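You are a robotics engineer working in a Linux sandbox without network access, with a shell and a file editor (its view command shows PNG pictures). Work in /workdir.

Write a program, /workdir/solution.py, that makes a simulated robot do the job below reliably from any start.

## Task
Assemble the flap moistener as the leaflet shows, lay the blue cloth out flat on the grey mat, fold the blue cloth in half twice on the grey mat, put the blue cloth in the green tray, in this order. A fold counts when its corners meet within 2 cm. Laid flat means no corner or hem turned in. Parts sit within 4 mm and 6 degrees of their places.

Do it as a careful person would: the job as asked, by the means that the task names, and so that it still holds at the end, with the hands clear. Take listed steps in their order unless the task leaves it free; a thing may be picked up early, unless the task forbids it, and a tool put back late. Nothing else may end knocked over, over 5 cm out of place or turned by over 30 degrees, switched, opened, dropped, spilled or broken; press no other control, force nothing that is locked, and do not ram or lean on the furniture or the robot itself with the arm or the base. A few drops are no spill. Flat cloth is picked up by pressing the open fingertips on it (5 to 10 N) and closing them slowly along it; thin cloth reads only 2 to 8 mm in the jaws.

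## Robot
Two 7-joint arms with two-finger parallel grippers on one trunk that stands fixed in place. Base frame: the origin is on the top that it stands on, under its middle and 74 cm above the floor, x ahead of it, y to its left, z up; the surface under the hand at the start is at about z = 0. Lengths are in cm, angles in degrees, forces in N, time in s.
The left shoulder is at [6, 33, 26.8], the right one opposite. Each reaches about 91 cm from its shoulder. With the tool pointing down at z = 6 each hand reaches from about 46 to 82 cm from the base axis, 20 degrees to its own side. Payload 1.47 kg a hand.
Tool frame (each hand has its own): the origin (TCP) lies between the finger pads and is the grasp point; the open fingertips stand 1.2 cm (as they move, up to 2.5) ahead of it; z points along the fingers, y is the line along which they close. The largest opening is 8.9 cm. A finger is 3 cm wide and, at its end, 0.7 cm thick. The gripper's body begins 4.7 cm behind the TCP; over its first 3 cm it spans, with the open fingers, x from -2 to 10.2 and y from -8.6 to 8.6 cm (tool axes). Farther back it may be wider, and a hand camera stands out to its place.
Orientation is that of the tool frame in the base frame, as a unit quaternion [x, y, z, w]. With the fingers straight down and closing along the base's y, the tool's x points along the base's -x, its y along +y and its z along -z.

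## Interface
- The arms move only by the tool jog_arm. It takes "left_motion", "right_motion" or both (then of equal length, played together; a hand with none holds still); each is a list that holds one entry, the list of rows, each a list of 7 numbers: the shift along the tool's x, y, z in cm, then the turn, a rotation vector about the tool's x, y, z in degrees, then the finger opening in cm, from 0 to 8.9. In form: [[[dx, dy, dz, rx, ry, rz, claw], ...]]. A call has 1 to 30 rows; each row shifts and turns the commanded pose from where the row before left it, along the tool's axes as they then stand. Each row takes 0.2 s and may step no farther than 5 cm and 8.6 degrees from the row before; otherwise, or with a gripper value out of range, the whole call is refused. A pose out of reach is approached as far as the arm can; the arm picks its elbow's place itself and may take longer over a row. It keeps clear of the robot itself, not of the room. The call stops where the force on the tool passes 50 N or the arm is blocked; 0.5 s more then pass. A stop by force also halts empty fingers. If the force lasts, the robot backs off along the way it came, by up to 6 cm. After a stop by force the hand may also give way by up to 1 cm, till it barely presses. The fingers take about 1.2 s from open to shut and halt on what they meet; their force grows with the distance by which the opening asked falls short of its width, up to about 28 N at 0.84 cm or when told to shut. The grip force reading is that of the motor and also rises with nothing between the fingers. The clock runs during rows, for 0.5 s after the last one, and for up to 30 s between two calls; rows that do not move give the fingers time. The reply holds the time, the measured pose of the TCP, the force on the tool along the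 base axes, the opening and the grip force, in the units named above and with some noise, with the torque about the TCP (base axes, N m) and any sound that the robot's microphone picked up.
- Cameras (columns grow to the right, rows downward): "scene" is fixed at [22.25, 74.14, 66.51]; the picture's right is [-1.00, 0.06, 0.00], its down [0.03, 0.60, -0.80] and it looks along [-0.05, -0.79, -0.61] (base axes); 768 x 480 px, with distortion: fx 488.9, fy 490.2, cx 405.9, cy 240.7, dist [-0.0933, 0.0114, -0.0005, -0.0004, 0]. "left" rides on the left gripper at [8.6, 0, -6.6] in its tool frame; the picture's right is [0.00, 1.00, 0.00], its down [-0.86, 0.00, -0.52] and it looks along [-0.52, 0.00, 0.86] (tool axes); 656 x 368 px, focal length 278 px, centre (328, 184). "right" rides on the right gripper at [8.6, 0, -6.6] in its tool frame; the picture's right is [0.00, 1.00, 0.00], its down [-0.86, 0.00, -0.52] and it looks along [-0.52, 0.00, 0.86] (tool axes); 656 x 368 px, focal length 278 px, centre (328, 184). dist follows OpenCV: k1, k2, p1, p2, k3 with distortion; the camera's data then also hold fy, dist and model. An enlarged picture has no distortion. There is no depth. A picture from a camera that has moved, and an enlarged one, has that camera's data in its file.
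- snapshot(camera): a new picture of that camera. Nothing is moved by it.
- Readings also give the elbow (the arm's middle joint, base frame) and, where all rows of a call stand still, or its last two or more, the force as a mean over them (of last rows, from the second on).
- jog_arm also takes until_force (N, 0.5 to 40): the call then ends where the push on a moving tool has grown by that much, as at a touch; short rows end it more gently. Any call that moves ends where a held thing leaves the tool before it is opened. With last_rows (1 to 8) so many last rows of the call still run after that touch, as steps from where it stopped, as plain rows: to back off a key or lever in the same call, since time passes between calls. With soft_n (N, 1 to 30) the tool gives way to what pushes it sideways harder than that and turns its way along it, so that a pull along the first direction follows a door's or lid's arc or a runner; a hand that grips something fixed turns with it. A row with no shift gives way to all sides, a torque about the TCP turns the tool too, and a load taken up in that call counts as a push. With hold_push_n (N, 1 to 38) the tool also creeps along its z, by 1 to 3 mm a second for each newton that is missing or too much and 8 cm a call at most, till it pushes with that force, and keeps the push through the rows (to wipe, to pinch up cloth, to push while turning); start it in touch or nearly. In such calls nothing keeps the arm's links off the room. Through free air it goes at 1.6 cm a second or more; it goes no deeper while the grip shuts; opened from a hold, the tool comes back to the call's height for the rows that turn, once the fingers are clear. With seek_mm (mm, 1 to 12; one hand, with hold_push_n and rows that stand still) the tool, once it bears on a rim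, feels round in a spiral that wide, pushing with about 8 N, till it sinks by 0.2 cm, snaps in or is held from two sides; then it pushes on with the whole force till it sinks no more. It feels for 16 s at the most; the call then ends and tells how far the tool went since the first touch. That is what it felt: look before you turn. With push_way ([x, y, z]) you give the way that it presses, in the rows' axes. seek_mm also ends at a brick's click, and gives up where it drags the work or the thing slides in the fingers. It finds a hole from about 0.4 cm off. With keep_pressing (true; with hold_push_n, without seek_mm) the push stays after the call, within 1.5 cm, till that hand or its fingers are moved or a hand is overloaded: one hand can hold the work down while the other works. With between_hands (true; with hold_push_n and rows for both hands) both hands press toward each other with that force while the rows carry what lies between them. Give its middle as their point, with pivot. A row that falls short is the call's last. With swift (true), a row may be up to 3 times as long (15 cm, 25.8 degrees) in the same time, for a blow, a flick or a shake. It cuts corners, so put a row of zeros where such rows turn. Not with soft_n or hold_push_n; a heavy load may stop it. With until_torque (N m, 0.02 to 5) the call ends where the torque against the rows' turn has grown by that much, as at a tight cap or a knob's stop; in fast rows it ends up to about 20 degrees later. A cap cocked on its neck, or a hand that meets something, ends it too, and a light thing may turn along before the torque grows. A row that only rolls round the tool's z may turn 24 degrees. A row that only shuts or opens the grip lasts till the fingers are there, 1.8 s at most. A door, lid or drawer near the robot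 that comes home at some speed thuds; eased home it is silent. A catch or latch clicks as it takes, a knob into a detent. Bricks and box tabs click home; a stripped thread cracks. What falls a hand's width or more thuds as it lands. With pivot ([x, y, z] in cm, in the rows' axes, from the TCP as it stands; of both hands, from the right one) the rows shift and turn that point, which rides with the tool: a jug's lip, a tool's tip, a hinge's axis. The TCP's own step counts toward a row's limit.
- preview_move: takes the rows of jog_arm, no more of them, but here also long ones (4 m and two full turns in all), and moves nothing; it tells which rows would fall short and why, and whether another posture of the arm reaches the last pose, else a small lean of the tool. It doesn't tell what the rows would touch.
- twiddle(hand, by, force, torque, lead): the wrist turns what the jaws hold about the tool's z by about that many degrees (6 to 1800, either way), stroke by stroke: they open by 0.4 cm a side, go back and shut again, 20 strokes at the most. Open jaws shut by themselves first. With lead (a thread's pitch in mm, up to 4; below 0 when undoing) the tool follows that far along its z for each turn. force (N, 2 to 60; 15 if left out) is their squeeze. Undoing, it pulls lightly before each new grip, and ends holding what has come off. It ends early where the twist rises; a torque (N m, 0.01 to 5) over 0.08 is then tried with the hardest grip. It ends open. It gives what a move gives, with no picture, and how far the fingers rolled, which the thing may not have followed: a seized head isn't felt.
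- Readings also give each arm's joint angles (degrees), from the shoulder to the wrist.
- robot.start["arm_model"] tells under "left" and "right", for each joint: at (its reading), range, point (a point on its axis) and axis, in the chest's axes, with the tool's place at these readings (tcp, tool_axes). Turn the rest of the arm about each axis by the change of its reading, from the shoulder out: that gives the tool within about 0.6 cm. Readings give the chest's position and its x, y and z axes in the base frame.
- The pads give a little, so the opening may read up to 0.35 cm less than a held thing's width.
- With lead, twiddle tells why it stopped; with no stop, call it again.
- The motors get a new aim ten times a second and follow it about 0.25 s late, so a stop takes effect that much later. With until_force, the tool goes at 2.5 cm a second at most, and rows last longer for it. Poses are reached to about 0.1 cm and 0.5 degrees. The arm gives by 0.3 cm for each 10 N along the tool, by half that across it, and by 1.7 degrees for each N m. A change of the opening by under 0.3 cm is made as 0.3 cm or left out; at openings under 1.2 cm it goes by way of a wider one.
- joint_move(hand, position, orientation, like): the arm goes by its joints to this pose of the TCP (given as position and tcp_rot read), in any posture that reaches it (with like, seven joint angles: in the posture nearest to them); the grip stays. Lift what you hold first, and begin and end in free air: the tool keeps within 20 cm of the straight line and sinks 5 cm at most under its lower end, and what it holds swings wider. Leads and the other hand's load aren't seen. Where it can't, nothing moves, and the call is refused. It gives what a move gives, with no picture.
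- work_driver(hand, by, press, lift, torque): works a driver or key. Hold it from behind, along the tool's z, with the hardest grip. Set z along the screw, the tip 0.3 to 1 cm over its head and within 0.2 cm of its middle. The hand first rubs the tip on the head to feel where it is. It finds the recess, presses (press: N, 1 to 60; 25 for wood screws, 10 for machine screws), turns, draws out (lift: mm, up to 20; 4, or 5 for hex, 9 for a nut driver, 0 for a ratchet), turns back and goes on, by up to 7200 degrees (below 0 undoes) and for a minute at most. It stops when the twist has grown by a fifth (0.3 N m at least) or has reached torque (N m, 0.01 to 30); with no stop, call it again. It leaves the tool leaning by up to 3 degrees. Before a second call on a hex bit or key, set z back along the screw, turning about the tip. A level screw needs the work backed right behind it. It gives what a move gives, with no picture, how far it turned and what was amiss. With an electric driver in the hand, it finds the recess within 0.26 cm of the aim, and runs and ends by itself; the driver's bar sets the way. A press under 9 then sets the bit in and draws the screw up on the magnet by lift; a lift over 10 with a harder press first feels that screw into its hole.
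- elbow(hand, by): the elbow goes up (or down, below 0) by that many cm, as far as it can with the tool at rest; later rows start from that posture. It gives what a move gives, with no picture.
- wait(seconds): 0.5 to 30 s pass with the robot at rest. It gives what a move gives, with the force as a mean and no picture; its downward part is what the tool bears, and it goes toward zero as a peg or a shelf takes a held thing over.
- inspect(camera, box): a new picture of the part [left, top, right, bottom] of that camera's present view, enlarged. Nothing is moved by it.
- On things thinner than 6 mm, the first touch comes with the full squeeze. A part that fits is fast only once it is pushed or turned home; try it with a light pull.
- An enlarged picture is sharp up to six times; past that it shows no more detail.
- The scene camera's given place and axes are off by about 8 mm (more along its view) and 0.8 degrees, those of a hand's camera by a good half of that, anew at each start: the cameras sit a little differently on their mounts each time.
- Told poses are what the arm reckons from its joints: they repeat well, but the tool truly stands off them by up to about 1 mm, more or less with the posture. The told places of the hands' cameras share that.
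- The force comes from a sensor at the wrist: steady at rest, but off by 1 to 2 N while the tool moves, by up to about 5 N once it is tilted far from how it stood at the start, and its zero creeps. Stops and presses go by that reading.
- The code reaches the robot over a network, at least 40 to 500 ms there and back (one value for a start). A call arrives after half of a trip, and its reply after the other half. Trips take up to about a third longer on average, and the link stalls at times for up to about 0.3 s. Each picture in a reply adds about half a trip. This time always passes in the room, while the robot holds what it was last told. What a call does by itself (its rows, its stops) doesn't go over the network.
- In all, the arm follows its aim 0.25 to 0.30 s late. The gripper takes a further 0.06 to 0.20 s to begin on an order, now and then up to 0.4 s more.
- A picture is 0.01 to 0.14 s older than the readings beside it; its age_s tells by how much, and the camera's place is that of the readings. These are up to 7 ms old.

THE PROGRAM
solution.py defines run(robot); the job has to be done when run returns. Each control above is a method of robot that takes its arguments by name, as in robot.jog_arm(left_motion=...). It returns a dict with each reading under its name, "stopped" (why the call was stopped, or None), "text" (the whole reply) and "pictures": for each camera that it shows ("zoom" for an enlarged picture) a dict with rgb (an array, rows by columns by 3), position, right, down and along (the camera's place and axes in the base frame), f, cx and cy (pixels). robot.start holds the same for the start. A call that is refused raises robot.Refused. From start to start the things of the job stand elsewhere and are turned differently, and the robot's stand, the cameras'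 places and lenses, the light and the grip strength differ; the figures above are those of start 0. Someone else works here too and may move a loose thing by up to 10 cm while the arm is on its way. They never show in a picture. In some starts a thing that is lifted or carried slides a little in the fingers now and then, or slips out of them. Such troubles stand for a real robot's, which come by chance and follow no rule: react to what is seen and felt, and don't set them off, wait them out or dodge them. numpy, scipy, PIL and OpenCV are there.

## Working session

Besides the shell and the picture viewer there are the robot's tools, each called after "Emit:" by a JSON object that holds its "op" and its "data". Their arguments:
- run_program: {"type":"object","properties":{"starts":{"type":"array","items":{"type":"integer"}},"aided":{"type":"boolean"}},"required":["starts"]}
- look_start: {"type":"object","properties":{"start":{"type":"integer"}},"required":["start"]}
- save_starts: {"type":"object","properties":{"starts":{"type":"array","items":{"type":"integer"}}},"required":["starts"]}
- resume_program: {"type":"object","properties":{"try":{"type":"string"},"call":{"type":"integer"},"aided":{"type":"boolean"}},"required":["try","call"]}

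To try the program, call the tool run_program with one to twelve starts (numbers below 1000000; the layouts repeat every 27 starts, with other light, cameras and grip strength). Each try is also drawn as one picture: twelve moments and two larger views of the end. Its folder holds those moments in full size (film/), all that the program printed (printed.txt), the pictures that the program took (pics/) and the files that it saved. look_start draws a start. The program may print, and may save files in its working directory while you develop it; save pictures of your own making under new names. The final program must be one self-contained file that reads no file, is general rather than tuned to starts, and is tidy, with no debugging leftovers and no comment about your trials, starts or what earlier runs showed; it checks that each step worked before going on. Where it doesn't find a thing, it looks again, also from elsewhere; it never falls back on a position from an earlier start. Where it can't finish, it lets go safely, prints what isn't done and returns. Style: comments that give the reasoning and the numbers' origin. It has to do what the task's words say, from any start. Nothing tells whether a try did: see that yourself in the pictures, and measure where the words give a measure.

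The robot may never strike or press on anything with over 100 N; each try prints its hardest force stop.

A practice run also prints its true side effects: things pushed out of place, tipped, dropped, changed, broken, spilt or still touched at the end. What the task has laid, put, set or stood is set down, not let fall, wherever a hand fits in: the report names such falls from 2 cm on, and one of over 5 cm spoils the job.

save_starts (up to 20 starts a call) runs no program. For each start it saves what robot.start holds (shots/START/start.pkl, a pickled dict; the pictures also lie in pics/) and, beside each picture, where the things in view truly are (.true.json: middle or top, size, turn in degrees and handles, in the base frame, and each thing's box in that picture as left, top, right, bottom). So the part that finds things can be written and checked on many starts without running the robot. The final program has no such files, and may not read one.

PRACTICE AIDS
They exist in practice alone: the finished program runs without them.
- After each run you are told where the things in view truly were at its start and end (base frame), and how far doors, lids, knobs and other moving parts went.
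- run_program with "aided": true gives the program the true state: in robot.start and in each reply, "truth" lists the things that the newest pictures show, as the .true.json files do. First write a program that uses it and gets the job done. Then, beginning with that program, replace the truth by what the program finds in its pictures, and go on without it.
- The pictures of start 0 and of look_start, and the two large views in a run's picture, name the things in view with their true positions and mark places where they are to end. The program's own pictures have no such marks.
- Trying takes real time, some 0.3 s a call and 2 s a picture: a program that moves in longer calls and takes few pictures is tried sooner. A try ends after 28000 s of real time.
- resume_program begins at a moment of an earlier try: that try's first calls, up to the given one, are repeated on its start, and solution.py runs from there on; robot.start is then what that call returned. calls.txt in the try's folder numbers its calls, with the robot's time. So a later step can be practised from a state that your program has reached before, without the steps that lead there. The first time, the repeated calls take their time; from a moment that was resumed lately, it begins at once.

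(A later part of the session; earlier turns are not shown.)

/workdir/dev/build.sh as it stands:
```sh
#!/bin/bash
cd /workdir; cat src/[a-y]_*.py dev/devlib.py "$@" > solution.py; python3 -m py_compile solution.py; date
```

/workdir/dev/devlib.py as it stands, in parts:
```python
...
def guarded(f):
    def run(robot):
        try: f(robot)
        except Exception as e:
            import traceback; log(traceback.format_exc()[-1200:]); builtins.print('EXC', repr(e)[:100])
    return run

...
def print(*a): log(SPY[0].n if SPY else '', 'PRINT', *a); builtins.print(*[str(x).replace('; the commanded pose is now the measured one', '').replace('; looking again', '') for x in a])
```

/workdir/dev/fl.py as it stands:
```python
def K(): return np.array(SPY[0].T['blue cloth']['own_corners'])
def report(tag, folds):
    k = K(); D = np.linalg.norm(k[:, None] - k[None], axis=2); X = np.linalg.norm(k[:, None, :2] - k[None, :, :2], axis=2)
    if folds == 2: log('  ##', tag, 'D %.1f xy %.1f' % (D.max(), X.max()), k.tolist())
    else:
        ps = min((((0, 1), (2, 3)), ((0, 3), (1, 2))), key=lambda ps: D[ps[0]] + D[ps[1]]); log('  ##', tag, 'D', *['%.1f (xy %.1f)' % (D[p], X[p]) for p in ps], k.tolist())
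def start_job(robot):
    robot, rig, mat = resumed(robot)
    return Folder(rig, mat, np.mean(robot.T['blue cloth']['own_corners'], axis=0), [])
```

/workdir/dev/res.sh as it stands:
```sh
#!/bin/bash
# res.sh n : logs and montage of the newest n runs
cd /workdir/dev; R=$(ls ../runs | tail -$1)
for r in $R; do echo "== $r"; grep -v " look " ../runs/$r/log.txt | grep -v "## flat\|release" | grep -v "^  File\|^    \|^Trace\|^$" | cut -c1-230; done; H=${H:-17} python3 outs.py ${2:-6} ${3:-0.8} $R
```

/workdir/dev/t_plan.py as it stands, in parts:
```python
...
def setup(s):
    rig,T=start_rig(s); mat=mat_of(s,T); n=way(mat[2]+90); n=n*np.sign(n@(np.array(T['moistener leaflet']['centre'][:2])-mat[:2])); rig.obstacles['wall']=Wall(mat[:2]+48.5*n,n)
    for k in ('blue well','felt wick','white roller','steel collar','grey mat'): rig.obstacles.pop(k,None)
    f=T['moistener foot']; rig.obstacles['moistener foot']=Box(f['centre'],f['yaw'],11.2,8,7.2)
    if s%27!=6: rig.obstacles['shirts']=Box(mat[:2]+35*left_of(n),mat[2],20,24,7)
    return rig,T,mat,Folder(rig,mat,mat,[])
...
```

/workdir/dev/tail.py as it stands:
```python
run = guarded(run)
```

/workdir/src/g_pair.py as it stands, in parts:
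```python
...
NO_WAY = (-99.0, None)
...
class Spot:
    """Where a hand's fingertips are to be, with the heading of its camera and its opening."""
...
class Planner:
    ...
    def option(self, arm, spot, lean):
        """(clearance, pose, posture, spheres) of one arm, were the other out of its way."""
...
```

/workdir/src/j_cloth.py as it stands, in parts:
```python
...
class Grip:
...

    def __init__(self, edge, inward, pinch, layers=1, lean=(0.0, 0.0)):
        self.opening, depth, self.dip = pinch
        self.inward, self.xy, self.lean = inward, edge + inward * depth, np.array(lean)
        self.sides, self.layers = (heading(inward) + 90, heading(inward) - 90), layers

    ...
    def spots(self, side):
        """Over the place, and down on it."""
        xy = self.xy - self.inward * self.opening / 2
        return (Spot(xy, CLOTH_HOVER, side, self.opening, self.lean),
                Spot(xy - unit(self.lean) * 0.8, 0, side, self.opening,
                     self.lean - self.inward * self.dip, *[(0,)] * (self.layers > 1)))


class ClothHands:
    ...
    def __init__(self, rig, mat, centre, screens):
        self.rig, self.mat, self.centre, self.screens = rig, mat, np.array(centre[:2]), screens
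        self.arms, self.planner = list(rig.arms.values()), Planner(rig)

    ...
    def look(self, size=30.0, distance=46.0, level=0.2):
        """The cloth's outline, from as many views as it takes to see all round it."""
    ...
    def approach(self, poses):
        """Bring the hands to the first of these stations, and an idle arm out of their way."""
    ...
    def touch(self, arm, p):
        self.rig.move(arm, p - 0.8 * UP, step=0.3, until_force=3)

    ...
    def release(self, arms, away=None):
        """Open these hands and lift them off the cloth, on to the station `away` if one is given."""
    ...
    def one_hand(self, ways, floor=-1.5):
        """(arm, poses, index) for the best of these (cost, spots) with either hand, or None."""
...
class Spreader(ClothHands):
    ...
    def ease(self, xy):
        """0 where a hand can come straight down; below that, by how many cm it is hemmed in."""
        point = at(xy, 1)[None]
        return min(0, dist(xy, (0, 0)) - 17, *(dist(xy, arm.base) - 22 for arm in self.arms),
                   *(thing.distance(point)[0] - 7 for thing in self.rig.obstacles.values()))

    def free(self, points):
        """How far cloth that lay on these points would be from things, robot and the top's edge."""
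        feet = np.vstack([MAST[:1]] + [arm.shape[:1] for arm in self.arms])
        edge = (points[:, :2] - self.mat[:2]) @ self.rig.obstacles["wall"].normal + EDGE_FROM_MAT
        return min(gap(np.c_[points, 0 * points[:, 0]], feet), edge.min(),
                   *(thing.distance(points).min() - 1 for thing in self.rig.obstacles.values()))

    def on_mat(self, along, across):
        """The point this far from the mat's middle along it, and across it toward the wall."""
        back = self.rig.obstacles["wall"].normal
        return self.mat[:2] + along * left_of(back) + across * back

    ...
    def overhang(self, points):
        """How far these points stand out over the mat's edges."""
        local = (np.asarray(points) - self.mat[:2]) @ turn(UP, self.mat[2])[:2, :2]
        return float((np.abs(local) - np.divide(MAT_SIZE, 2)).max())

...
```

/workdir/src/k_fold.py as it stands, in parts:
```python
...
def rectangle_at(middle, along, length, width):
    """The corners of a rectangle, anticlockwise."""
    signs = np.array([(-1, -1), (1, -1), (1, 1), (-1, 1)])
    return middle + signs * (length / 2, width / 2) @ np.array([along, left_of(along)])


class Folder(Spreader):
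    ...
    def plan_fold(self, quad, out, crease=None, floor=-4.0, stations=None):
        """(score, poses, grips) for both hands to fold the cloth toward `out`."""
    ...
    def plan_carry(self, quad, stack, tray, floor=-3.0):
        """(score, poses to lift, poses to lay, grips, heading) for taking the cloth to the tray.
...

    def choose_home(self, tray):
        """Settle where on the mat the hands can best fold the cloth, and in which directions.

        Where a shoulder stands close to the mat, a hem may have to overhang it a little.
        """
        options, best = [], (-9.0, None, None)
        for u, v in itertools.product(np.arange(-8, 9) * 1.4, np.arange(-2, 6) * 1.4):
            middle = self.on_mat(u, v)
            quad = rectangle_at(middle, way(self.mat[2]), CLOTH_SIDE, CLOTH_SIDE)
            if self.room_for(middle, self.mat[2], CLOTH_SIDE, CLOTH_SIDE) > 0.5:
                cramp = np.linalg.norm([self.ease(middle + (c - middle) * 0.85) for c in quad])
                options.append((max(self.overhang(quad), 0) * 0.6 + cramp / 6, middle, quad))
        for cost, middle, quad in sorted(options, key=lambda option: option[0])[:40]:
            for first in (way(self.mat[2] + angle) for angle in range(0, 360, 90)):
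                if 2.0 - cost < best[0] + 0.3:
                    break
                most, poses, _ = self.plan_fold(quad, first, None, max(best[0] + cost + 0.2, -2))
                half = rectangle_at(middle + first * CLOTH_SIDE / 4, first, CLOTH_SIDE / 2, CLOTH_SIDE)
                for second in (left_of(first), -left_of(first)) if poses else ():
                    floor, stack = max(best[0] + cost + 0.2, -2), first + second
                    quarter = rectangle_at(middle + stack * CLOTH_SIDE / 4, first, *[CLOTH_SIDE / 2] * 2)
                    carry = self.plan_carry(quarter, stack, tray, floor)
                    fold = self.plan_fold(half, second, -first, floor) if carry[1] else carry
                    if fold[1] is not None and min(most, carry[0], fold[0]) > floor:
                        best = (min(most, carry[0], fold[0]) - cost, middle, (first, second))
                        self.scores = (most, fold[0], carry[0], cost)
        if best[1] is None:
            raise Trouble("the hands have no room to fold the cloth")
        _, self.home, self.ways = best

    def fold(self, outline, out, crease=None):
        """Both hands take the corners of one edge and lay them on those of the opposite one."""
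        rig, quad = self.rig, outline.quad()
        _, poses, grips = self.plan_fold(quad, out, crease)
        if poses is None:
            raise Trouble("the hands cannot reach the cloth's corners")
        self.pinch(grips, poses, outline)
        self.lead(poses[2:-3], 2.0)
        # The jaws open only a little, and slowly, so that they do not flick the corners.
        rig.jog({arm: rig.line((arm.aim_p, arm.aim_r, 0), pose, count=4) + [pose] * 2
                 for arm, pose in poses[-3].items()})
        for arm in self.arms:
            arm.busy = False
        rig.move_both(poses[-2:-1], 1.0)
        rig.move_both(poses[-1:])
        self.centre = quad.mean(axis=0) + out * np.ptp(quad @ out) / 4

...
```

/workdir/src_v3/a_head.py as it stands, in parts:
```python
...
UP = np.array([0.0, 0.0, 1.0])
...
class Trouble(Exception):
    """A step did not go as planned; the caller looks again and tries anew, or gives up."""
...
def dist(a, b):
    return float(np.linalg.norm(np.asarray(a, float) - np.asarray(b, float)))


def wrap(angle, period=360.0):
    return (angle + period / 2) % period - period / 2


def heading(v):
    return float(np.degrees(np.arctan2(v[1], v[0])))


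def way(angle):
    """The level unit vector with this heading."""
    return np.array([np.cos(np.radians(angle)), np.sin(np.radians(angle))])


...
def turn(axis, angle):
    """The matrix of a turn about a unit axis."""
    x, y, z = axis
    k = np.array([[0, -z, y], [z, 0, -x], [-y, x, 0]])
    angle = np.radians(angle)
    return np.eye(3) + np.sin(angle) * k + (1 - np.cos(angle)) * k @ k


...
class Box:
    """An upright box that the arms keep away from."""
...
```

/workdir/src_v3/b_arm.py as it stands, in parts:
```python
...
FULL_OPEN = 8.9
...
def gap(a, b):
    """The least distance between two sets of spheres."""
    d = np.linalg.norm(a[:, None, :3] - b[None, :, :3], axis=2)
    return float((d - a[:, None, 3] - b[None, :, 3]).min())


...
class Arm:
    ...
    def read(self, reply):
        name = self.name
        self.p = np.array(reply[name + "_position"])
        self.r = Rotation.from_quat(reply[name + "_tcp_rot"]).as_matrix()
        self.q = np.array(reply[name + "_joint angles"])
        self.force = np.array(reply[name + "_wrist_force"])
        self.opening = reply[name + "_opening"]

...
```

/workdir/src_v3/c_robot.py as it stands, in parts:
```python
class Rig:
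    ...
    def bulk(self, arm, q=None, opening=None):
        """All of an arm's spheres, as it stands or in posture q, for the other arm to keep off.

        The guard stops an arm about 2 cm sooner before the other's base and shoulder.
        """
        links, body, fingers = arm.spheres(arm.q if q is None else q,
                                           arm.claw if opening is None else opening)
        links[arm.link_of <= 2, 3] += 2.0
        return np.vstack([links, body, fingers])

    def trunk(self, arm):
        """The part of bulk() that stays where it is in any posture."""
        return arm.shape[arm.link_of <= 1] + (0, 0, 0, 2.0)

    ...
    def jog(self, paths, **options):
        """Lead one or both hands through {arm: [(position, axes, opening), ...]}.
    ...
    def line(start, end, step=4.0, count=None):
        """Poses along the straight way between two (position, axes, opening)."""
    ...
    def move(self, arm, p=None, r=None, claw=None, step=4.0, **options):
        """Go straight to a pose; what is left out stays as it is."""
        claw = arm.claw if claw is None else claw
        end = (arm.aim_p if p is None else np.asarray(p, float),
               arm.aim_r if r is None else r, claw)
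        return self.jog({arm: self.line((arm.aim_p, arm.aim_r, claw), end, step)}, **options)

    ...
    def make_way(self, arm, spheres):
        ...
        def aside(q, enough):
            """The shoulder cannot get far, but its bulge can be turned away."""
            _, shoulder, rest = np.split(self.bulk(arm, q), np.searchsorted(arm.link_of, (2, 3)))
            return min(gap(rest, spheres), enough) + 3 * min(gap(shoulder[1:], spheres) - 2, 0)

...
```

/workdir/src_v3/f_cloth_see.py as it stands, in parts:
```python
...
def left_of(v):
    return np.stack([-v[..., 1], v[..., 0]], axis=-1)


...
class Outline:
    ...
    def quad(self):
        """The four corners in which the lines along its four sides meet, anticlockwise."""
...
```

Emit:
{"op": "resume_program", "data": {"try": "027_start13", "call": 162, "aided": true}}

```text
start 13: the program ran to its end; ended at 455 s after 22 calls; force stops 0; side effects: none; picture: runs/050_start13/film.png
truly, at the start (base frame, cm): moistener foot middle [11.2, -6.9, 0.8], turned -97.0 degrees; blue well middle [21.1, -21.2, 2.6], turned -96.0 degrees; felt wick middle [6.6, -19.4, 0.9], turned 94.0 degrees; white roller middle [28.4, -27.7, 2.2], turned -5.0 degrees; steel collar middle [36.2, -7.3, 0.6], turned 14.0 degrees; blue cloth middle [25.8, 22.7, 2.3], its own corners [[21.4, 24.4, 0.4], [24.5, 12.3, 0.2], [22.0, 21.9, 4.5], [22.3, 32.1, 0.1]], 22% lying open; grey mat top [28.3, 19.0, 0.0], turned -90.0 degrees; green tray top [34.4, -45.7, 0.4], turned -90.0 degrees; green tray middle [34.4, -45.7, 1.1], turned -90.0 degrees; roller chock middle [28.6, -27.7, 0.6], turned -96.0 degrees; moistener leaflet middle [63.9, -14.8, 13.3], turned -88.0 degrees
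truly, at the end (base frame, cm): moistener foot middle [11.2, -6.9, 0.8], turned -97.0 degrees; blue well middle [21.1, -21.2, 2.6], turned -96.0 degrees; felt wick middle [6.6, -19.4, 0.9], turned 94.0 degrees; white roller middle [28.4, -27.7, 2.2], turned -5.0 degrees; steel collar middle [36.2, -7.3, 0.6], turned 14.0 degrees; blue cloth middle [31.5, 16.1, 0.1], its own corners [[18.2, 30.2, 0.3], [46.2, 29.5, 0.1], [45.1, 1.7, 0.1], [16.7, 2.5, 0.5]], 98% lying open; grey mat top [28.3, 19.0, 0.0], turned -90.0 degrees; green tray top [34.4, -45.7, 0.4], turned -90.0 degrees; roller chock middle [28.6, -27.7, 0.6], turned -96.0 degrees; folded yellow t-shirt middle [30.6, 53.8, 3.0], turned -89.0 degrees; yellow t-shirt middle [28.8, 54.4, 5.2], its own corners (two of the hem, then the upper outer ends) [[38.5, 57.5, 4.9], [38.2, 51.0, 5.5], [31.6, 48.8, 5.0], [31.0, 60.0, 5.0]], the middle of its top edge [38.7, 54.5, 4.7], 28% lying open; folded yellow t-shirt middle [30.1, 54.2, 1.0], turned -91.0 degrees; moistener leaflet middle [63.9, -14.8, 13.3], turned -88.0 degrees
```

```bash
cd /workdir/dev; cat ../runs/050*/log.txt
```

```text
side 45 toward 135 right hand would fall short: row 14, 15, 16, 17, 18, 19, 20 (row 14: the arm would meet the other arm; short by 0.4 cm and 0.0 degrees; no clear posture reaches the last pose from here)
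    1:5.4 2:5.4 3:5.4 4:4.9 5:4.2 6:3.6 7:2.9 8:2.3 9:1.6 10:1.0 11:0.4 12:-0.2 13:-0.8 14:-1.4 15:-2.0 16:-2.6 17:-3.1 18:-3.6 19:-4.1 20:-4.6
side 45 toward 160 right hand would fall short: row 10, 11, 12, 13, 14, 15, 16, 17, 18, 19, 20 (row 10: the arm would meet the other arm; short by 0.6 cm and 0.0 degrees; no clear posture reaches the last pose from here)
    1:4.2 2:3.6 3:3.0 4:2.4 5:1.8 6:1.2 7:0.5 8:-0.1 9:-0.7 10:-1.3 11:-1.9 12:-2.5 13:-3.1 14:-3.7 15:-4.3 16:-4.9 17:-5.5 18:-6.0 19:-6.6 20:-7.2
side 45 toward 110 right hand would fall short: row 6, 7, 8, 9, 10, 11, 12, 13, 14, 15, 16, 17, 18, 19, 20 (row 6: the arm would meet the other arm; short by 0.9 cm and 0.0 degrees; no clear posture reaches the last pose from here)
    1:1.7 2:1.1 3:0.4 4:-0.3 5:-1.0 6:-1.7 7:-2.4 8:-3.0 9:-3.7 10:-4.4 11:-5.0 12:-5.7 13:-6.3 14:-6.9 15:-7.5 16:-8.1 17:-8.6 18:-9.1 19:-9.4 20:-9.5
side 225 toward 135 right hand would fall short: row 14, 15, 16, 17, 18, 19, 20 (row 14: the arm would meet the robot's body; short by 0.4 cm and 0.0 degrees; no clear posture reaches the last pose from here)
    1:5.4 2:5.4 3:5.4 4:4.9 5:4.2 6:3.6 7:2.9 8:2.3 9:1.6 10:1.0 11:0.4 12:-0.2 13:-0.8 14:-1.4 15:-2.0 16:-2.6 17:-3.1 18:-3.6 19:-4.1 20:-4.6
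side 225 toward 160 right hand would fall short: row 11, 12, 13, 14, 15, 16, 17, 18, 19, 20 (row 11: the arm would meet the robot's body; short by 0.5 cm and 0.0 degrees; no clear posture reaches the last pose from here)
    1:4.2 2:3.6 3:3.0 4:2.4 5:1.8 6:1.2 7:0.6 8:-0.1 9:-0.7 10:-1.3 11:-1.9 12:-2.5 13:-3.1 14:-3.7 15:-4.3 16:-4.9 17:-5.5 18:-6.0 19:-6.6 20:-7.2
side 225 toward 110 right hand would fall short: row 6, 7, 8, 9, 10, 11, 12, 13, 14, 15, 16, 17, 18, 19, 20 (row 6: the arm would meet the other arm; short by 0.8 cm and 0.0 degrees; no clear posture reaches the last pose from here)
    1:1.8 2:1.1 3:0.4 4:-0.3 5:-1.0 6:-1.7 7:-2.3 8:-3.0 9:-3.7 10:-4.4 11:-5.0 12:-5.7 13:-6.3 14:-6.9 15:-7.5 16:-8.1 17:-8.6 18:-9.1 19:-9.4 20:-9.5
mast side 45 every row is in reach
    1:3.2 2:2.5 3:1.8 4:1.1 5:0.4 6:-0.3 7:-0.5 8:-0.5 9:-0.5 10:-0.5 11:-0.6 12:-0.6 13:-1.1 14:-1.1 15:-1.2 16:-1.9 17:-2.6 18:-3.3 19:-4.0 20:-4.6
mast side 135 every row is in reach
    1:3.4 2:2.7 3:2.0 4:1.3 5:0.6 6:-0.1 7:-0.8 8:-1.1 9:-1.1 10:-1.1 11:-1.1 12:-1.1 13:-1.2 14:-1.6 15:-2.0 16:-2.3 17:-2.5 18:-2.9 19:-3.4 20:-3.8
mast side 315 every row is in reach
    1:3.4 2:2.7 3:2.0 4:1.3 5:0.6 6:-0.1 7:-0.8 8:-1.1 9:-1.1 10:-1.1 11:-1.1 12:-1.1 13:-1.1 14:-1.1 15:-1.6 16:-2.2 17:-2.9 18:-3.5 19:-4.1 20:-4.6
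```

```bash
cd /workdir
python3 - <<'EOF'
p='/workdir/src/c_robot.py'; s=open(p).read()
s=s.replace("The guard stops an arm about 2 cm sooner before the other's base and shoulder.","The guard stops an arm about 1.4 cm sooner before the other's base and shoulder.")
s=s.replace("links[arm.link_of <= 2, 3] += 2.0","links[arm.link_of <= 2, 3] += 1.4").replace("+ (0, 0, 0, 2.0)","+ (0, 0, 0, 1.4)")
s=s.replace("gap(shoulder[1:], spheres) - 2, 0)","gap(shoulder[1:], spheres) - 2.5, 0)")
open(p,'w').write(s)
p='/workdir/src/k_fold.py'; s=open(p).read()
a=s.index('    def choose_home'); b=s.index('    def fold(self')
s=s[:a]+'''    def site(self, quad, plans, most=60):
        """(score, middle, index) of the place for a cloth of this shape that best suits one of
        these plans. Where a shoulder stands close to the mat, a hem may have to overhang it."""
        now, options, best = quad.mean(axis=0), [], (-9.0, None, None)
        shape = (quad - now) @ turn(UP, wrap(heading(quad[1] - quad[0]) - self.mat[2], 90))[:2, :2]
        for u, v in itertools.product(np.arange(-16, 17, 2), np.arange(-8, 13, 1.4)):
            middle = self.on_mat(u, v)
            place = middle + shape
            over = [max(self.overhang([corner]), 0) for corner in place]
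            cover = np.vstack([np.linspace(a, b, 9) for a, b in itertools.combinations(place, 2)])
            if max(over) < 7 and self.free(np.c_[cover, np.full(len(cover), 0.5)]) > 0.5:
                cramp = np.linalg.norm([self.ease(middle + corner * 0.9) for corner in shape])
                options.append((0.25 * max(over) + 0.05 * sum(over) + cramp / 12
                                + dist(middle, now) / 100, middle, place))
        for cost, middle, place in sorted(options, key=lambda option: option[0])[:most]:
            for index, plan in enumerate(plans):
                floor = max(best[0] + cost + 0.1, -1.0)
                score, poses = plan(place, floor)[:2] if floor < 1.8 else NO_WAY
                if poses is not None:
                    best = (score - cost, middle, index)
        if best[1] is None:
            raise Trouble("the hands have no room to fold the cloth")
        return best

    def first_folds(self):
        return [lambda quad, floor, out=way(self.mat[2] + angle): self.plan_fold(quad, out, None, floor)
                for angle in range(0, 360, 90)]

    def second_folds(self, first, tray):
        def plan(quad, floor, out):
            quarter = quad + np.outer(np.ptp(quad @ out) / 2 * (quad @ out < np.mean(quad @ out)), out)
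            carry = self.plan_carry(quarter, first + out, tray, floor)
            fold = self.plan_fold(quad, out, -first, floor) if carry[1] else carry
            return (min(fold[0], carry[0]), *fold[1:])

        return [lambda quad, floor, out=sense * left_of(first): plan(quad, floor, out) for sense in (1, -1)]

'''+s[b:]
open(p,'w').write(s)
p='/workdir/src/j_cloth.py'; s=open(p).read()
s=s.replace("def __init__(self, edge, inward, pinch, layers=1, lean=(0.0, 0.0)):","def __init__(self, edge, inward, pinch, layers=0, lean=(0.0, 0.0)):")
s=s.replace("*[(0,)] * (self.layers > 1)))","*[(0,)] * (self.layers > 0)))")
open(p,'w').write(s)
EOF
cd dev; cat > t_home.py <<'EOF'
from t_plan import *
def things(s,T): return ' '.join('%s%s'%(k.split()[-1][:4],np.round(T[k]['centre'][:2]).astype(int).tolist()) for k in ('moistener foot','blue well','felt wick','white roller','steel collar') if k in T)
for s in map(int,sys.argv[2:]):
    rig,T,mat,job=setup(s); t0=time.time()
    t=rig.obstacles.pop('green tray',None) or (Box(T['green tray']['top'],T['green tray']['yaw'],21,21,2.2) if 'green tray' in T else Box((58,-52) if abs(mat[2]+45)<5 else (30,-45),mat[2],21,21,2.2))
    if sys.argv[1]=='0': del rig.obstacles['moistener foot']
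    out='%d mat %s'%(s,mat)
    try:
        q=rectangle_at(mat[:2],way(mat[2]),28.4,28.4); sc,m,i=job.site(q,job.first_folds()); q=q+m-mat[:2]; a=way(mat[2]+90*i)
        out+=' | f1 %.1f %s over %.1f >%d %.0fs'%(sc,m,job.overhang(q),heading(a),time.time()-t0); t0=time.time()
        q=rectangle_at(m+a*7.1,a,14.2,28.4); sc,m2,i=job.site(q,job.second_folds(a,t)); b=left_of(a)*(1-2*i)
        out+=' | f2 %.1f %s over %.1f >%d %.0fs'%(sc,m2,job.overhang(q-q.mean(0)+m2),heading(b),time.time()-t0)
    except Trouble as e: out+=' FAIL %.0fs'%(time.time()-t0)
    print(out,flush=True)
EOF
export OMP_NUM_THREADS=1; (timeout 500 python3 t_home.py 0 1 2 9 0 > /tmp/a.txt 2>&1 &  timeout 500 python3 t_home.py 0 3 6 8 4 > /tmp/b.txt 2>&1; wait); cat /tmp/a.txt /tmp/b.txt
```

```text
1 mat [ 28.3  19.  -90. ] | f1 0.3 [32.9  9. ] over 1.8 >-90 25s | f2 1.4 [30.1  3. ] over 0.1 >0 4s
2 mat [ 28.3  24.  -90. ] | f1 -0.2 [31.5 20. ] over 0.4 >180 27s | f2 1.3 [34.3 18. ] over -2.8 >-90 17s
9 mat [ 23.3  14.  -90. ] | f1 0.3 [26.5  4. ] over 1.2 >-90 7s FAIL 12s
0 mat [ 28.3   9.  -90. ] | f1 1.2 [31.5  3. ] over 0.4 >90 9s | f2 1.4 [30.1  1. ] over -1.0 >0 6s
3 mat [ 13.6  -9.  -45. ] | f1 -0.7 [ 26.3 -13.2] over 3.2 >-135 16s | f2 0.2 [ 29.3 -10.3] over 3.2 >-45 10s
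6 mat [16.   6.6 45. ] | f1 -0.1 [27.2 12.4] over 3.2 >45 17s FAIL 8s
8 mat [ 13.6  -9.  -45. ] | f1 -1.4 [ 23.9 -12.8] over 1.8 >-135 16s | f2 0.1 [ 27.3 -12.3] over 3.2 >-45 11s
4 mat [ 28.3  24.  -90. ] | f1 -0.9 [28.7 22. ] over -2.4 >180 22s | f2 1.3 [34.3 20. ] over -3.9 >-90 16s
```

```bash
cd /workdir/dev; cat > exp22.py <<'EOF'
def spin(job, xy, side, by, shift=(0, 0)):
    arm, poses, _ = job.one_hand([(0, [Spot(xy + np.array(shift) * s, z, sd + by * s, FULL_OPEN) for s, z in ((0, 7), (0, 0), (1, 0), (1, 7))]) for sd in (side, side + 180)])
    job.approach(poses); (p, r, _), (end, end_r, _) = poses[1][arm], poses[2][arm]
    job.rig.move(arm, p + 1.5 * UP, r); job.touch(arm, p); here = (arm.aim_p, arm.aim_r, FULL_OPEN)
    job.rig.jog({arm: [here] + job.rig.line(here, (end + arm.aim_p - p, end_r, FULL_OPEN), count=20)}, hold_push_n=4); job.release([arm], poses[-1])
def run(robot):
    job = start_job(robot); outline = job.look(26, 36, 0.4); report('start', 1)
    spin(job, outline.centre, 0, 90); outline = job.look(26, 36, 0.4); report('spun', 1)
    spin(job, outline.centre, 90, 0, (-7, 0)); outline = job.look(26, 36, 0.4); report('pushed', 1)
    spin(job, outline.centre, 90, -90); outline = job.look(26, 36, 0.4); report('spun', 1)
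    job.fold(outline, way(-90), way(180)); outline = job.look(16, 28, 0.7); report('fold2', 2)
    spin(job, outline.centre, 0, 90, (-3, 5)); outline = job.look(16, 28, 0.7); report('spun', 2)
EOF
./build.sh dev/clothlog.py dev/state.py dev/fl.py dev/exp22.py dev/tail.py; tail -3 ../runs/049_start13/calls.txt
```

```text
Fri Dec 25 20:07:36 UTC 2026
227 553.4 s jog_arm
228 555.6 s jog_arm
229 555.9 s snapshot
```

Emit:
{"op": "resume_program", "data": {"try": "049_start13", "call": 229, "aided": true}}

```text
start 13: the program ran to its end; ended at 692 s after 60 calls; force stops 0; side effects: none; picture: runs/051_start13/film.png
truly, at the start (base frame, cm): moistener foot middle [11.2, -6.9, 0.8], turned -97.0 degrees; blue well middle [21.1, -21.2, 2.6], turned -96.0 degrees; felt wick middle [6.6, -19.4, 0.9], turned 94.0 degrees; white roller middle [28.4, -27.7, 2.2], turned -5.0 degrees; steel collar middle [36.2, -7.3, 0.6], turned 14.0 degrees; blue cloth middle [25.8, 22.7, 2.3], its own corners [[21.4, 24.4, 0.4], [24.5, 12.3, 0.2], [22.0, 21.9, 4.5], [22.3, 32.1, 0.1]], 22% lying open; grey mat top [28.3, 19.0, 0.0], turned -90.0 degrees; green tray top [34.4, -45.7, 0.4], turned -90.0 degrees; green tray middle [34.4, -45.7, 1.1], turned -90.0 degrees; roller chock middle [28.6, -27.7, 0.6], turned -96.0 degrees; moistener leaflet middle [63.9, -14.8, 13.3], turned -88.0 degrees
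truly, at the end (base frame, cm): moistener foot middle [11.2, -6.9, 0.8], turned -97.0 degrees; blue well middle [21.1, -21.2, 2.6], turned -96.0 degrees; felt wick middle [6.6, -19.4, 0.9], turned 94.0 degrees; white roller middle [28.4, -27.7, 2.2], turned -5.0 degrees; steel collar middle [36.2, -7.3, 0.6], turned 14.0 degrees; blue cloth middle [27.2, 9.2, 0.5], its own corners [[35.5, 13.6, 0.1], [32.6, 15.7, 1.3], [34.5, 15.2, 0.1], [33.7, 15.5, 0.4]], 28% lying open; grey mat top [28.3, 19.0, 0.0], turned -90.0 degrees; green tray top [34.4, -45.7, 0.4], turned -90.0 degrees; roller chock middle [28.6, -27.7, 0.6], turned -96.0 degrees; moistener leaflet middle [63.9, -14.8, 13.3], turned -88.0 degrees
```

```bash
cd /workdir/dev; ./res.sh 1 4 1.0
```

```text
== 051_start13
  ## start D 2.2 (xy 2.1) 1.0 (xy 0.7) [[43.1, 25.8, 0.7], [45.1, 25.2, 0.1], [44.1, -2.6, 0.1], [44.2, -1.9, 0.8]]
  ## spun D 2.2 (xy 2.1) 1.1 (xy 0.8) [[23.9, 18.1, 0.7], [24.6, 20.1, 0.1], [52.3, 18.1, 0.1], [51.5, 18.2, 0.8]]
  ## pushed D 2.2 (xy 2.2) 1.1 (xy 0.8) [[17.1, 18.2, 0.7], [17.9, 20.2, 0.1], [45.4, 18.1, 0.1], [44.6, 18.2, 0.8]]
  ## spun D 2.2 (xy 2.1) 1.0 (xy 0.7) [[36.7, 25.5, 0.7], [38.7, 24.9, 0.1], [37.4, -2.9, 0.1], [37.4, -2.2, 0.8]]
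40 still_there True [31.    0.74 16.    1.  ] 
41 pinched left +0.0 [36.59 23.43  0.21] o 0.29 f [0.1 0.4 7.7] 
42 pinched right +0.0 [26.79 23.32  0.58] o 0.43 f [0.1 1.1 7.6] 
  ## fold2 D 3.6 xy 3.4 [[34.9, -3.9, 0.1], [36.8, -1.1, 1.3], [36.5, -2.8, 0.1], [36.7, -2.0, 0.4]]
  ## spun D 3.8 xy 3.6 [[35.5, 13.6, 0.1], [32.6, 15.7, 1.3], [34.5, 15.2, 0.1], [33.7, 15.5, 0.4]]
```

View /workdir/view/a.png

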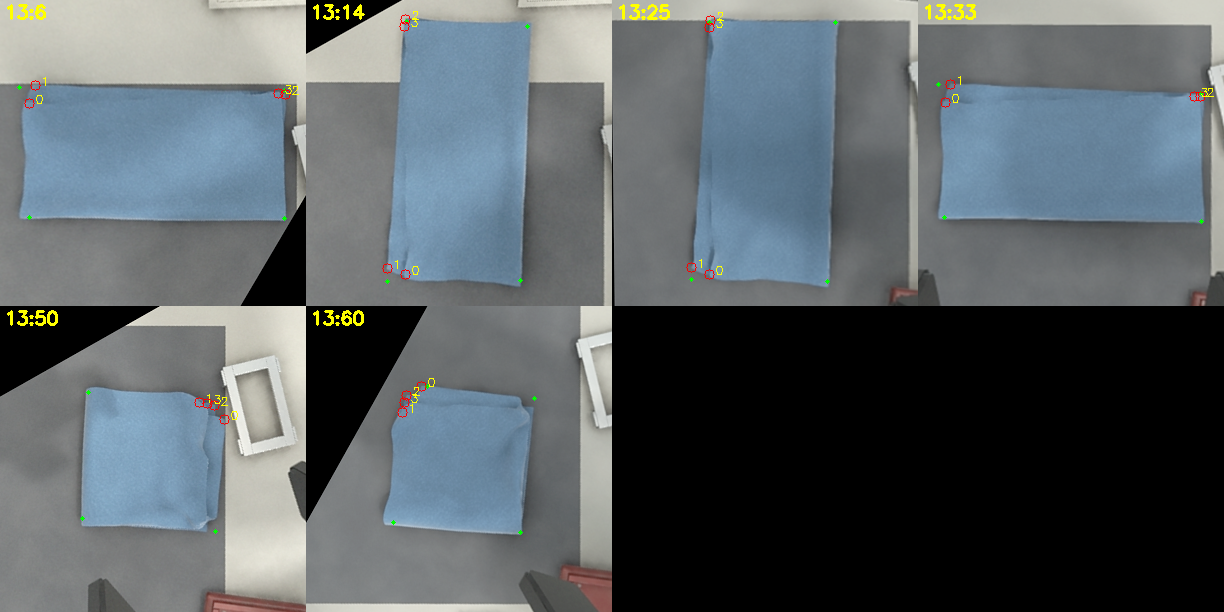

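```bash
cd /workdir; wc -l src/*.py dev/*.py | grep -v state.py; cat src/k_fold.py
```

```text
   119 src/a_head.py
   169 src/b_arm.py
   326 src/c_robot.py
   143 src/d_camera.py
   182 src/e_room.py
   152 src/f_cloth_see.py
   105 src/g_pair.py
   351 src/h_parts.py
   411 src/i_assemble.py
   516 src/j_cloth.py
   169 src/k_fold.py
     1 dev/capdef.py
    22 dev/capfit.py
    35 dev/caps.py
    14 dev/chk.py
    10 dev/chk2.py
     7 dev/chk3.py
     4 dev/chk4.py
     8 dev/chk5.py
     3 dev/chk6.py
    13 dev/chk7.py
    34 dev/clothlog.py
     9 dev/cols.py
    71 dev/devlib.py
    38 dev/exp1.py
    16 dev/exp10.py
    11 dev/exp11.py
    12 dev/exp12.py
    23 dev/exp13.py
    33 dev/exp14.py
    17 dev/exp15.py
    42 dev/exp16.py
    24 dev/exp17.py
    95 dev/exp18.py
    19 dev/exp19.py
    66 dev/exp2.py
     7 dev/exp20.py
    16 dev/exp21.py
    12 dev/exp22.py
    20 dev/exp23.py
    29 dev/exp3.py
    59 dev/exp4.py
    78 dev/exp5.py
    61 dev/exp5lib.py
    21 dev/exp6.py
    11 dev/exp7.py
    59 dev/exp7lib.py
    11 dev/exp8.py
    37 dev/exp9.py
    33 dev/expcommon.py
    12 dev/firsts.py
     9 dev/fl.py
    17 dev/geo.py
    10 dev/hangs.py
    18 dev/heaps.py
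    13 dev/lay2.py
    16 dev/layouts.py
    88 dev/lib0.py
    15 dev/mont.py
    19 dev/outs.py
    15 dev/rect.py
     5 dev/sheet.py
    20 dev/show.py
    29 dev/t_feas.py
    14 dev/t_fit.py
    19 dev/t_hems.py
    14 dev/t_home.py
    15 dev/t_ik.py
    17 dev/t_parts.py
    53 dev/t_plan.py
    15 dev/t_rad.py
    19 dev/t_room.py
    11 dev/t_room2.py
    16 dev/t_why.py
     1 dev/tail.py
    38 dev/tops.py
     1 dev/v.py
     2 dev/which.py
  4287 total


# Pinches for one, two and four layers: the more there are, the more cloth it takes to get the
# undermost off the mat.
FOLD_PINCHES = {1: (4.2, 3.0, 2), 2: (5.5, 3.6, 3), 4: (6.0, 4.0, 4)}


def rectangle_at(middle, along, length, width):
    """The corners of a rectangle, anticlockwise."""
    signs = np.array([(-1, -1), (1, -1), (1, 1), (-1, 1)])
    return middle + signs * (length / 2, width / 2) @ np.array([along, left_of(along)])


class Folder(Spreader):
    """Folds the flat cloth twice and puts it in the tray.

    `ways` are the directions of the two folds. The four corners end in a stack in the direction
    of their sum, and a pinch of that stack keeps them together on the way to the tray.
    """

    # A held corner's way over to the opposite one, as shares of the length, of the height that a
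    # taut cloth would allow and of the tilt. Staying under that height spares the lower half.
    ARC = ((0.04, 0.2, 0), (0.22, 0.68, 0.15), (0.48, 0.92, 0.4), (0.72, 0.75, 0.7),
           (0.92, 0.3, 0.95), (1, 0, 1))
    # Tilted outward at the end, the jaws lay the pinched tip down pointing the right way.
    TILT = 35.0

    def grip_at(self, quad, index, out, crease):
        """The grip on a corner of a cloth that is to be folded toward `out`."""
        corner, middle = quad[index], quad.mean(axis=0)
        edges = [unit(quad[k % 4] - corner) for k in (index + 1, index - 1)]
        if crease is None or (corner - middle) @ crease < 0:
            layers = 1 if crease is None else 2
            return Grip(corner, unit(sum(edges)), FOLD_PINCHES[layers], layers)
        # At the crease the jaws close along it. The hands are 11 cm apart: this one leans away.
        along, across = sorted(edges, key=lambda edge: -abs(edge @ out))
        return Grip(corner + across * 1.8, along, CREASE_PINCH, 2, crease * 18)

    def arc(self, grip, goal, side):
        """The spots of a hand that lays one corner on another, lets go and backs off."""
        out, low = -goal.inward, 1.6 + 0.2 * grip.layers
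        end = goal.xy + out * BEYOND[grip.layers]
        swing, radius = wrap(heading(out) - heading(grip.inward)), dist(grip.xy, end) / 2
        spots = [Spot(grip.xy + (end - grip.xy) * share, low + height * (radius - low),
                      side + swing * share, 0, grip.lean + out * self.TILT * tilt)
                 for share, height, tilt in self.ARC]
        back = from_rotvec(at(left_of(out), 0) * self.TILT) @ UP * 3
        return [*grip.spots(side), *spots, *(
            Spot(xy, z, side + swing, 1.5, grip.lean + out * self.TILT * tilt) for xy, z, tilt in (
                (end, low - 0.4, 1), (end + back[:2], low + back[2], 1), (end + back[:2], 9, 0.5)))]

    def plan_fold(self, quad, out, crease=None, floor=-4.0, stations=None):
        """(score, poses, grips) for both hands to fold the cloth toward `out`."""
        best, order = (floor, None, None), np.argsort(quad @ out)
        for held in (order[:2], order[1::-1]):
            pairs = {arm: (self.grip_at(quad, index, out, crease), self.grip_at(
                quad, next(k for k in order[2:] if (k - index) % 2), out, crease))
                for arm, index in zip(self.arms, held)}
            for turned in itertools.product((0, 1), repeat=2):
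                arcs = [self.arc(grip, goal, grip.sides[which])
                        for (grip, goal), which in zip(pairs.values(), turned)]
                spots = [dict(zip(self.arms, both)) for both in zip(*arcs)]
                if any(self.planner.plan([spots[k]], best[0] + 0.05)[1] is None for k in (1, 7)):
                    continue
                score, poses = self.planner.plan(spots, best[0] + 0.05)
                if poses is not None and self.planner.passable(poses):
                    best = (score, poses, {arm: pair[0] for arm, pair in pairs.items()})
        return best

    def plan_carry(self, quad, stack, tray, floor=-3.0):
        """(score, poses to lift, poses to lay, grips, heading) for taking the cloth to the tray.

        It is drawn down along the tray's diagonal, where the jaws have most room to open.
        """
        best, middle = (floor, None, None, None, None), quad.mean(axis=0)
        corner = max(quad, key=lambda corner: corner @ stack)
        grip = Grip(corner, unit(middle - corner), FOLD_PINCHES[4], 4)
        ahead, half = dist(grip.xy, middle), dist(corner, middle)
        hang = ahead + half
        for arm, side in itertools.product(self.arms, grip.sides):
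            lifting = [*grip.spots(side), Spot(grip.xy + grip.inward, 5, side),
                       Spot(grip.xy + grip.inward * hang * 0.6, hang + 4, side)]
            most, lift = self.planner.plan([{arm: spot} for spot in lifting], best[0] + 0.05)
            for toward in range(45, 360, 90) if lift else ():
                onward = way(heading(tray.axes[:, 0]) + toward)
                end = tray.centre[:2] + onward * (ahead + TRAY_ON)
                turned = side + heading(onward) - heading(-grip.inward)
                laying = [Spot(end - onward * back, z, turned) for back, z in (
                    (hang + 1, hang + 5), (hang + 0.5, hang + 0.5), (0.55 * hang, 0.7 * hang),
                    (2, 5), (0, 1.0))]
                score, lay = self.planner.plan([{arm: spot} for spot in laying], best[0] + 0.05)
                score = min(score, most) - abs(wrap(turned - side)) / 400
                if lay is not None and score > best[0]:
                    best = (score, lift, lay, {arm: grip}, onward)
        return best

    def site(self, quad, plans, most=60):
        """(score, middle, index) of the place for a cloth of this shape that best suits one of
        these plans. Where a shoulder stands close to the mat, a hem may have to overhang it."""
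        now, options, best = quad.mean(axis=0), [], (-9.0, None, None)
        shape = (quad - now) @ turn(UP, wrap(heading(quad[1] - quad[0]) - self.mat[2], 90))[:2, :2]
        for u, v in itertools.product(np.arange(-16, 17, 2), np.arange(-8, 13, 1.4)):
            middle = self.on_mat(u, v)
            place = middle + shape
            over = [max(self.overhang([corner]), 0) for corner in place]
            cover = np.vstack([np.linspace(a, b, 9) for a, b in itertools.combinations(place, 2)])
            if max(over) < 7 and self.free(np.c_[cover, np.full(len(cover), 0.5)]) > 0.5:
                cramp = np.linalg.norm([self.ease(middle + corner * 0.9) for corner in shape])
                options.append((0.25 * max(over) + 0.05 * sum(over) + cramp / 12
                                + dist(middle, now) / 100, middle, place))
        for cost, middle, place in sorted(options, key=lambda option: option[0])[:most]:
            for index, plan in enumerate(plans):
                floor = max(best[0] + cost + 0.1, -1.0)
                score, poses = plan(place, floor)[:2] if floor < 1.8 else NO_WAY
                if poses is not None:
                    best = (score - cost, middle, index)
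        if best[1] is None:
            raise Trouble("the hands have no room to fold the cloth")
        return best

    def first_folds(self):
        return [lambda quad, floor, out=way(self.mat[2] + angle): self.plan_fold(quad, out, None, floor)
                for angle in range(0, 360, 90)]

    def second_folds(self, first, tray):
        def plan(quad, floor, out):
            quarter = quad + np.outer(np.ptp(quad @ out) / 2 * (quad @ out < np.mean(quad @ out)), out)
            carry = self.plan_carry(quarter, first + out, tray, floor)
            fold = self.plan_fold(quad, out, -first, floor) if carry[1] else carry
            return (min(fold[0], carry[0]), *fold[1:])

        return [lambda quad, floor, out=sense * left_of(first): plan(quad, floor, out) for sense in (1, -1)]

    def fold(self, outline, out, crease=None):
        """Both hands take the corners of one edge and lay them on those of the opposite one."""
        rig, quad = self.rig, outline.quad()
        _, poses, grips = self.plan_fold(quad, out, crease)
        if poses is None:
            raise Trouble("the hands cannot reach the cloth's corners")
        self.pinch(grips, poses, outline)
        self.lead(poses[2:-3], 2.0)
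        # The jaws open only a little, and slowly, so that they do not flick the corners.
        rig.jog({arm: rig.line((arm.aim_p, arm.aim_r, 0), pose, count=4) + [pose] * 2
                 for arm, pose in poses[-3].items()})
        for arm in self.arms:
            arm.busy = False
        rig.move_both(poses[-2:-1], 1.0)
        rig.move_both(poses[-1:])
        self.centre = quad.mean(axis=0) + out * np.ptp(quad @ out) / 4

    def carry(self, outline, stack, tray):
        """One hand takes the stack of corners and draws the cloth down into the tray."""
        _, lift, lay, grips, onward = self.plan_carry(outline.quad(), stack, tray)
        if lift is None:
            raise Trouble("no hand can take the cloth to the tray")
        self.pinch(grips, lift, outline)
        self.lead(lift[2:], 2.0)
        load = np.array([(x, 0, z, 2.0) for x in (-6, 0, 6) for z in (8, 17)])
        for arm in grips:
            self.rig.travel(arm, *lay[0][arm], load=load)
        self.lead(lay[1:], 1.5)
        self.release(list(grips))
        self.centre = tray.centre[:2]
        return onward


CREASE_PINCH = (4.2, 2.8, 4)
BEYOND = {1: 0.5, 2: 0.3}
TRAY_ON = 0.5
```

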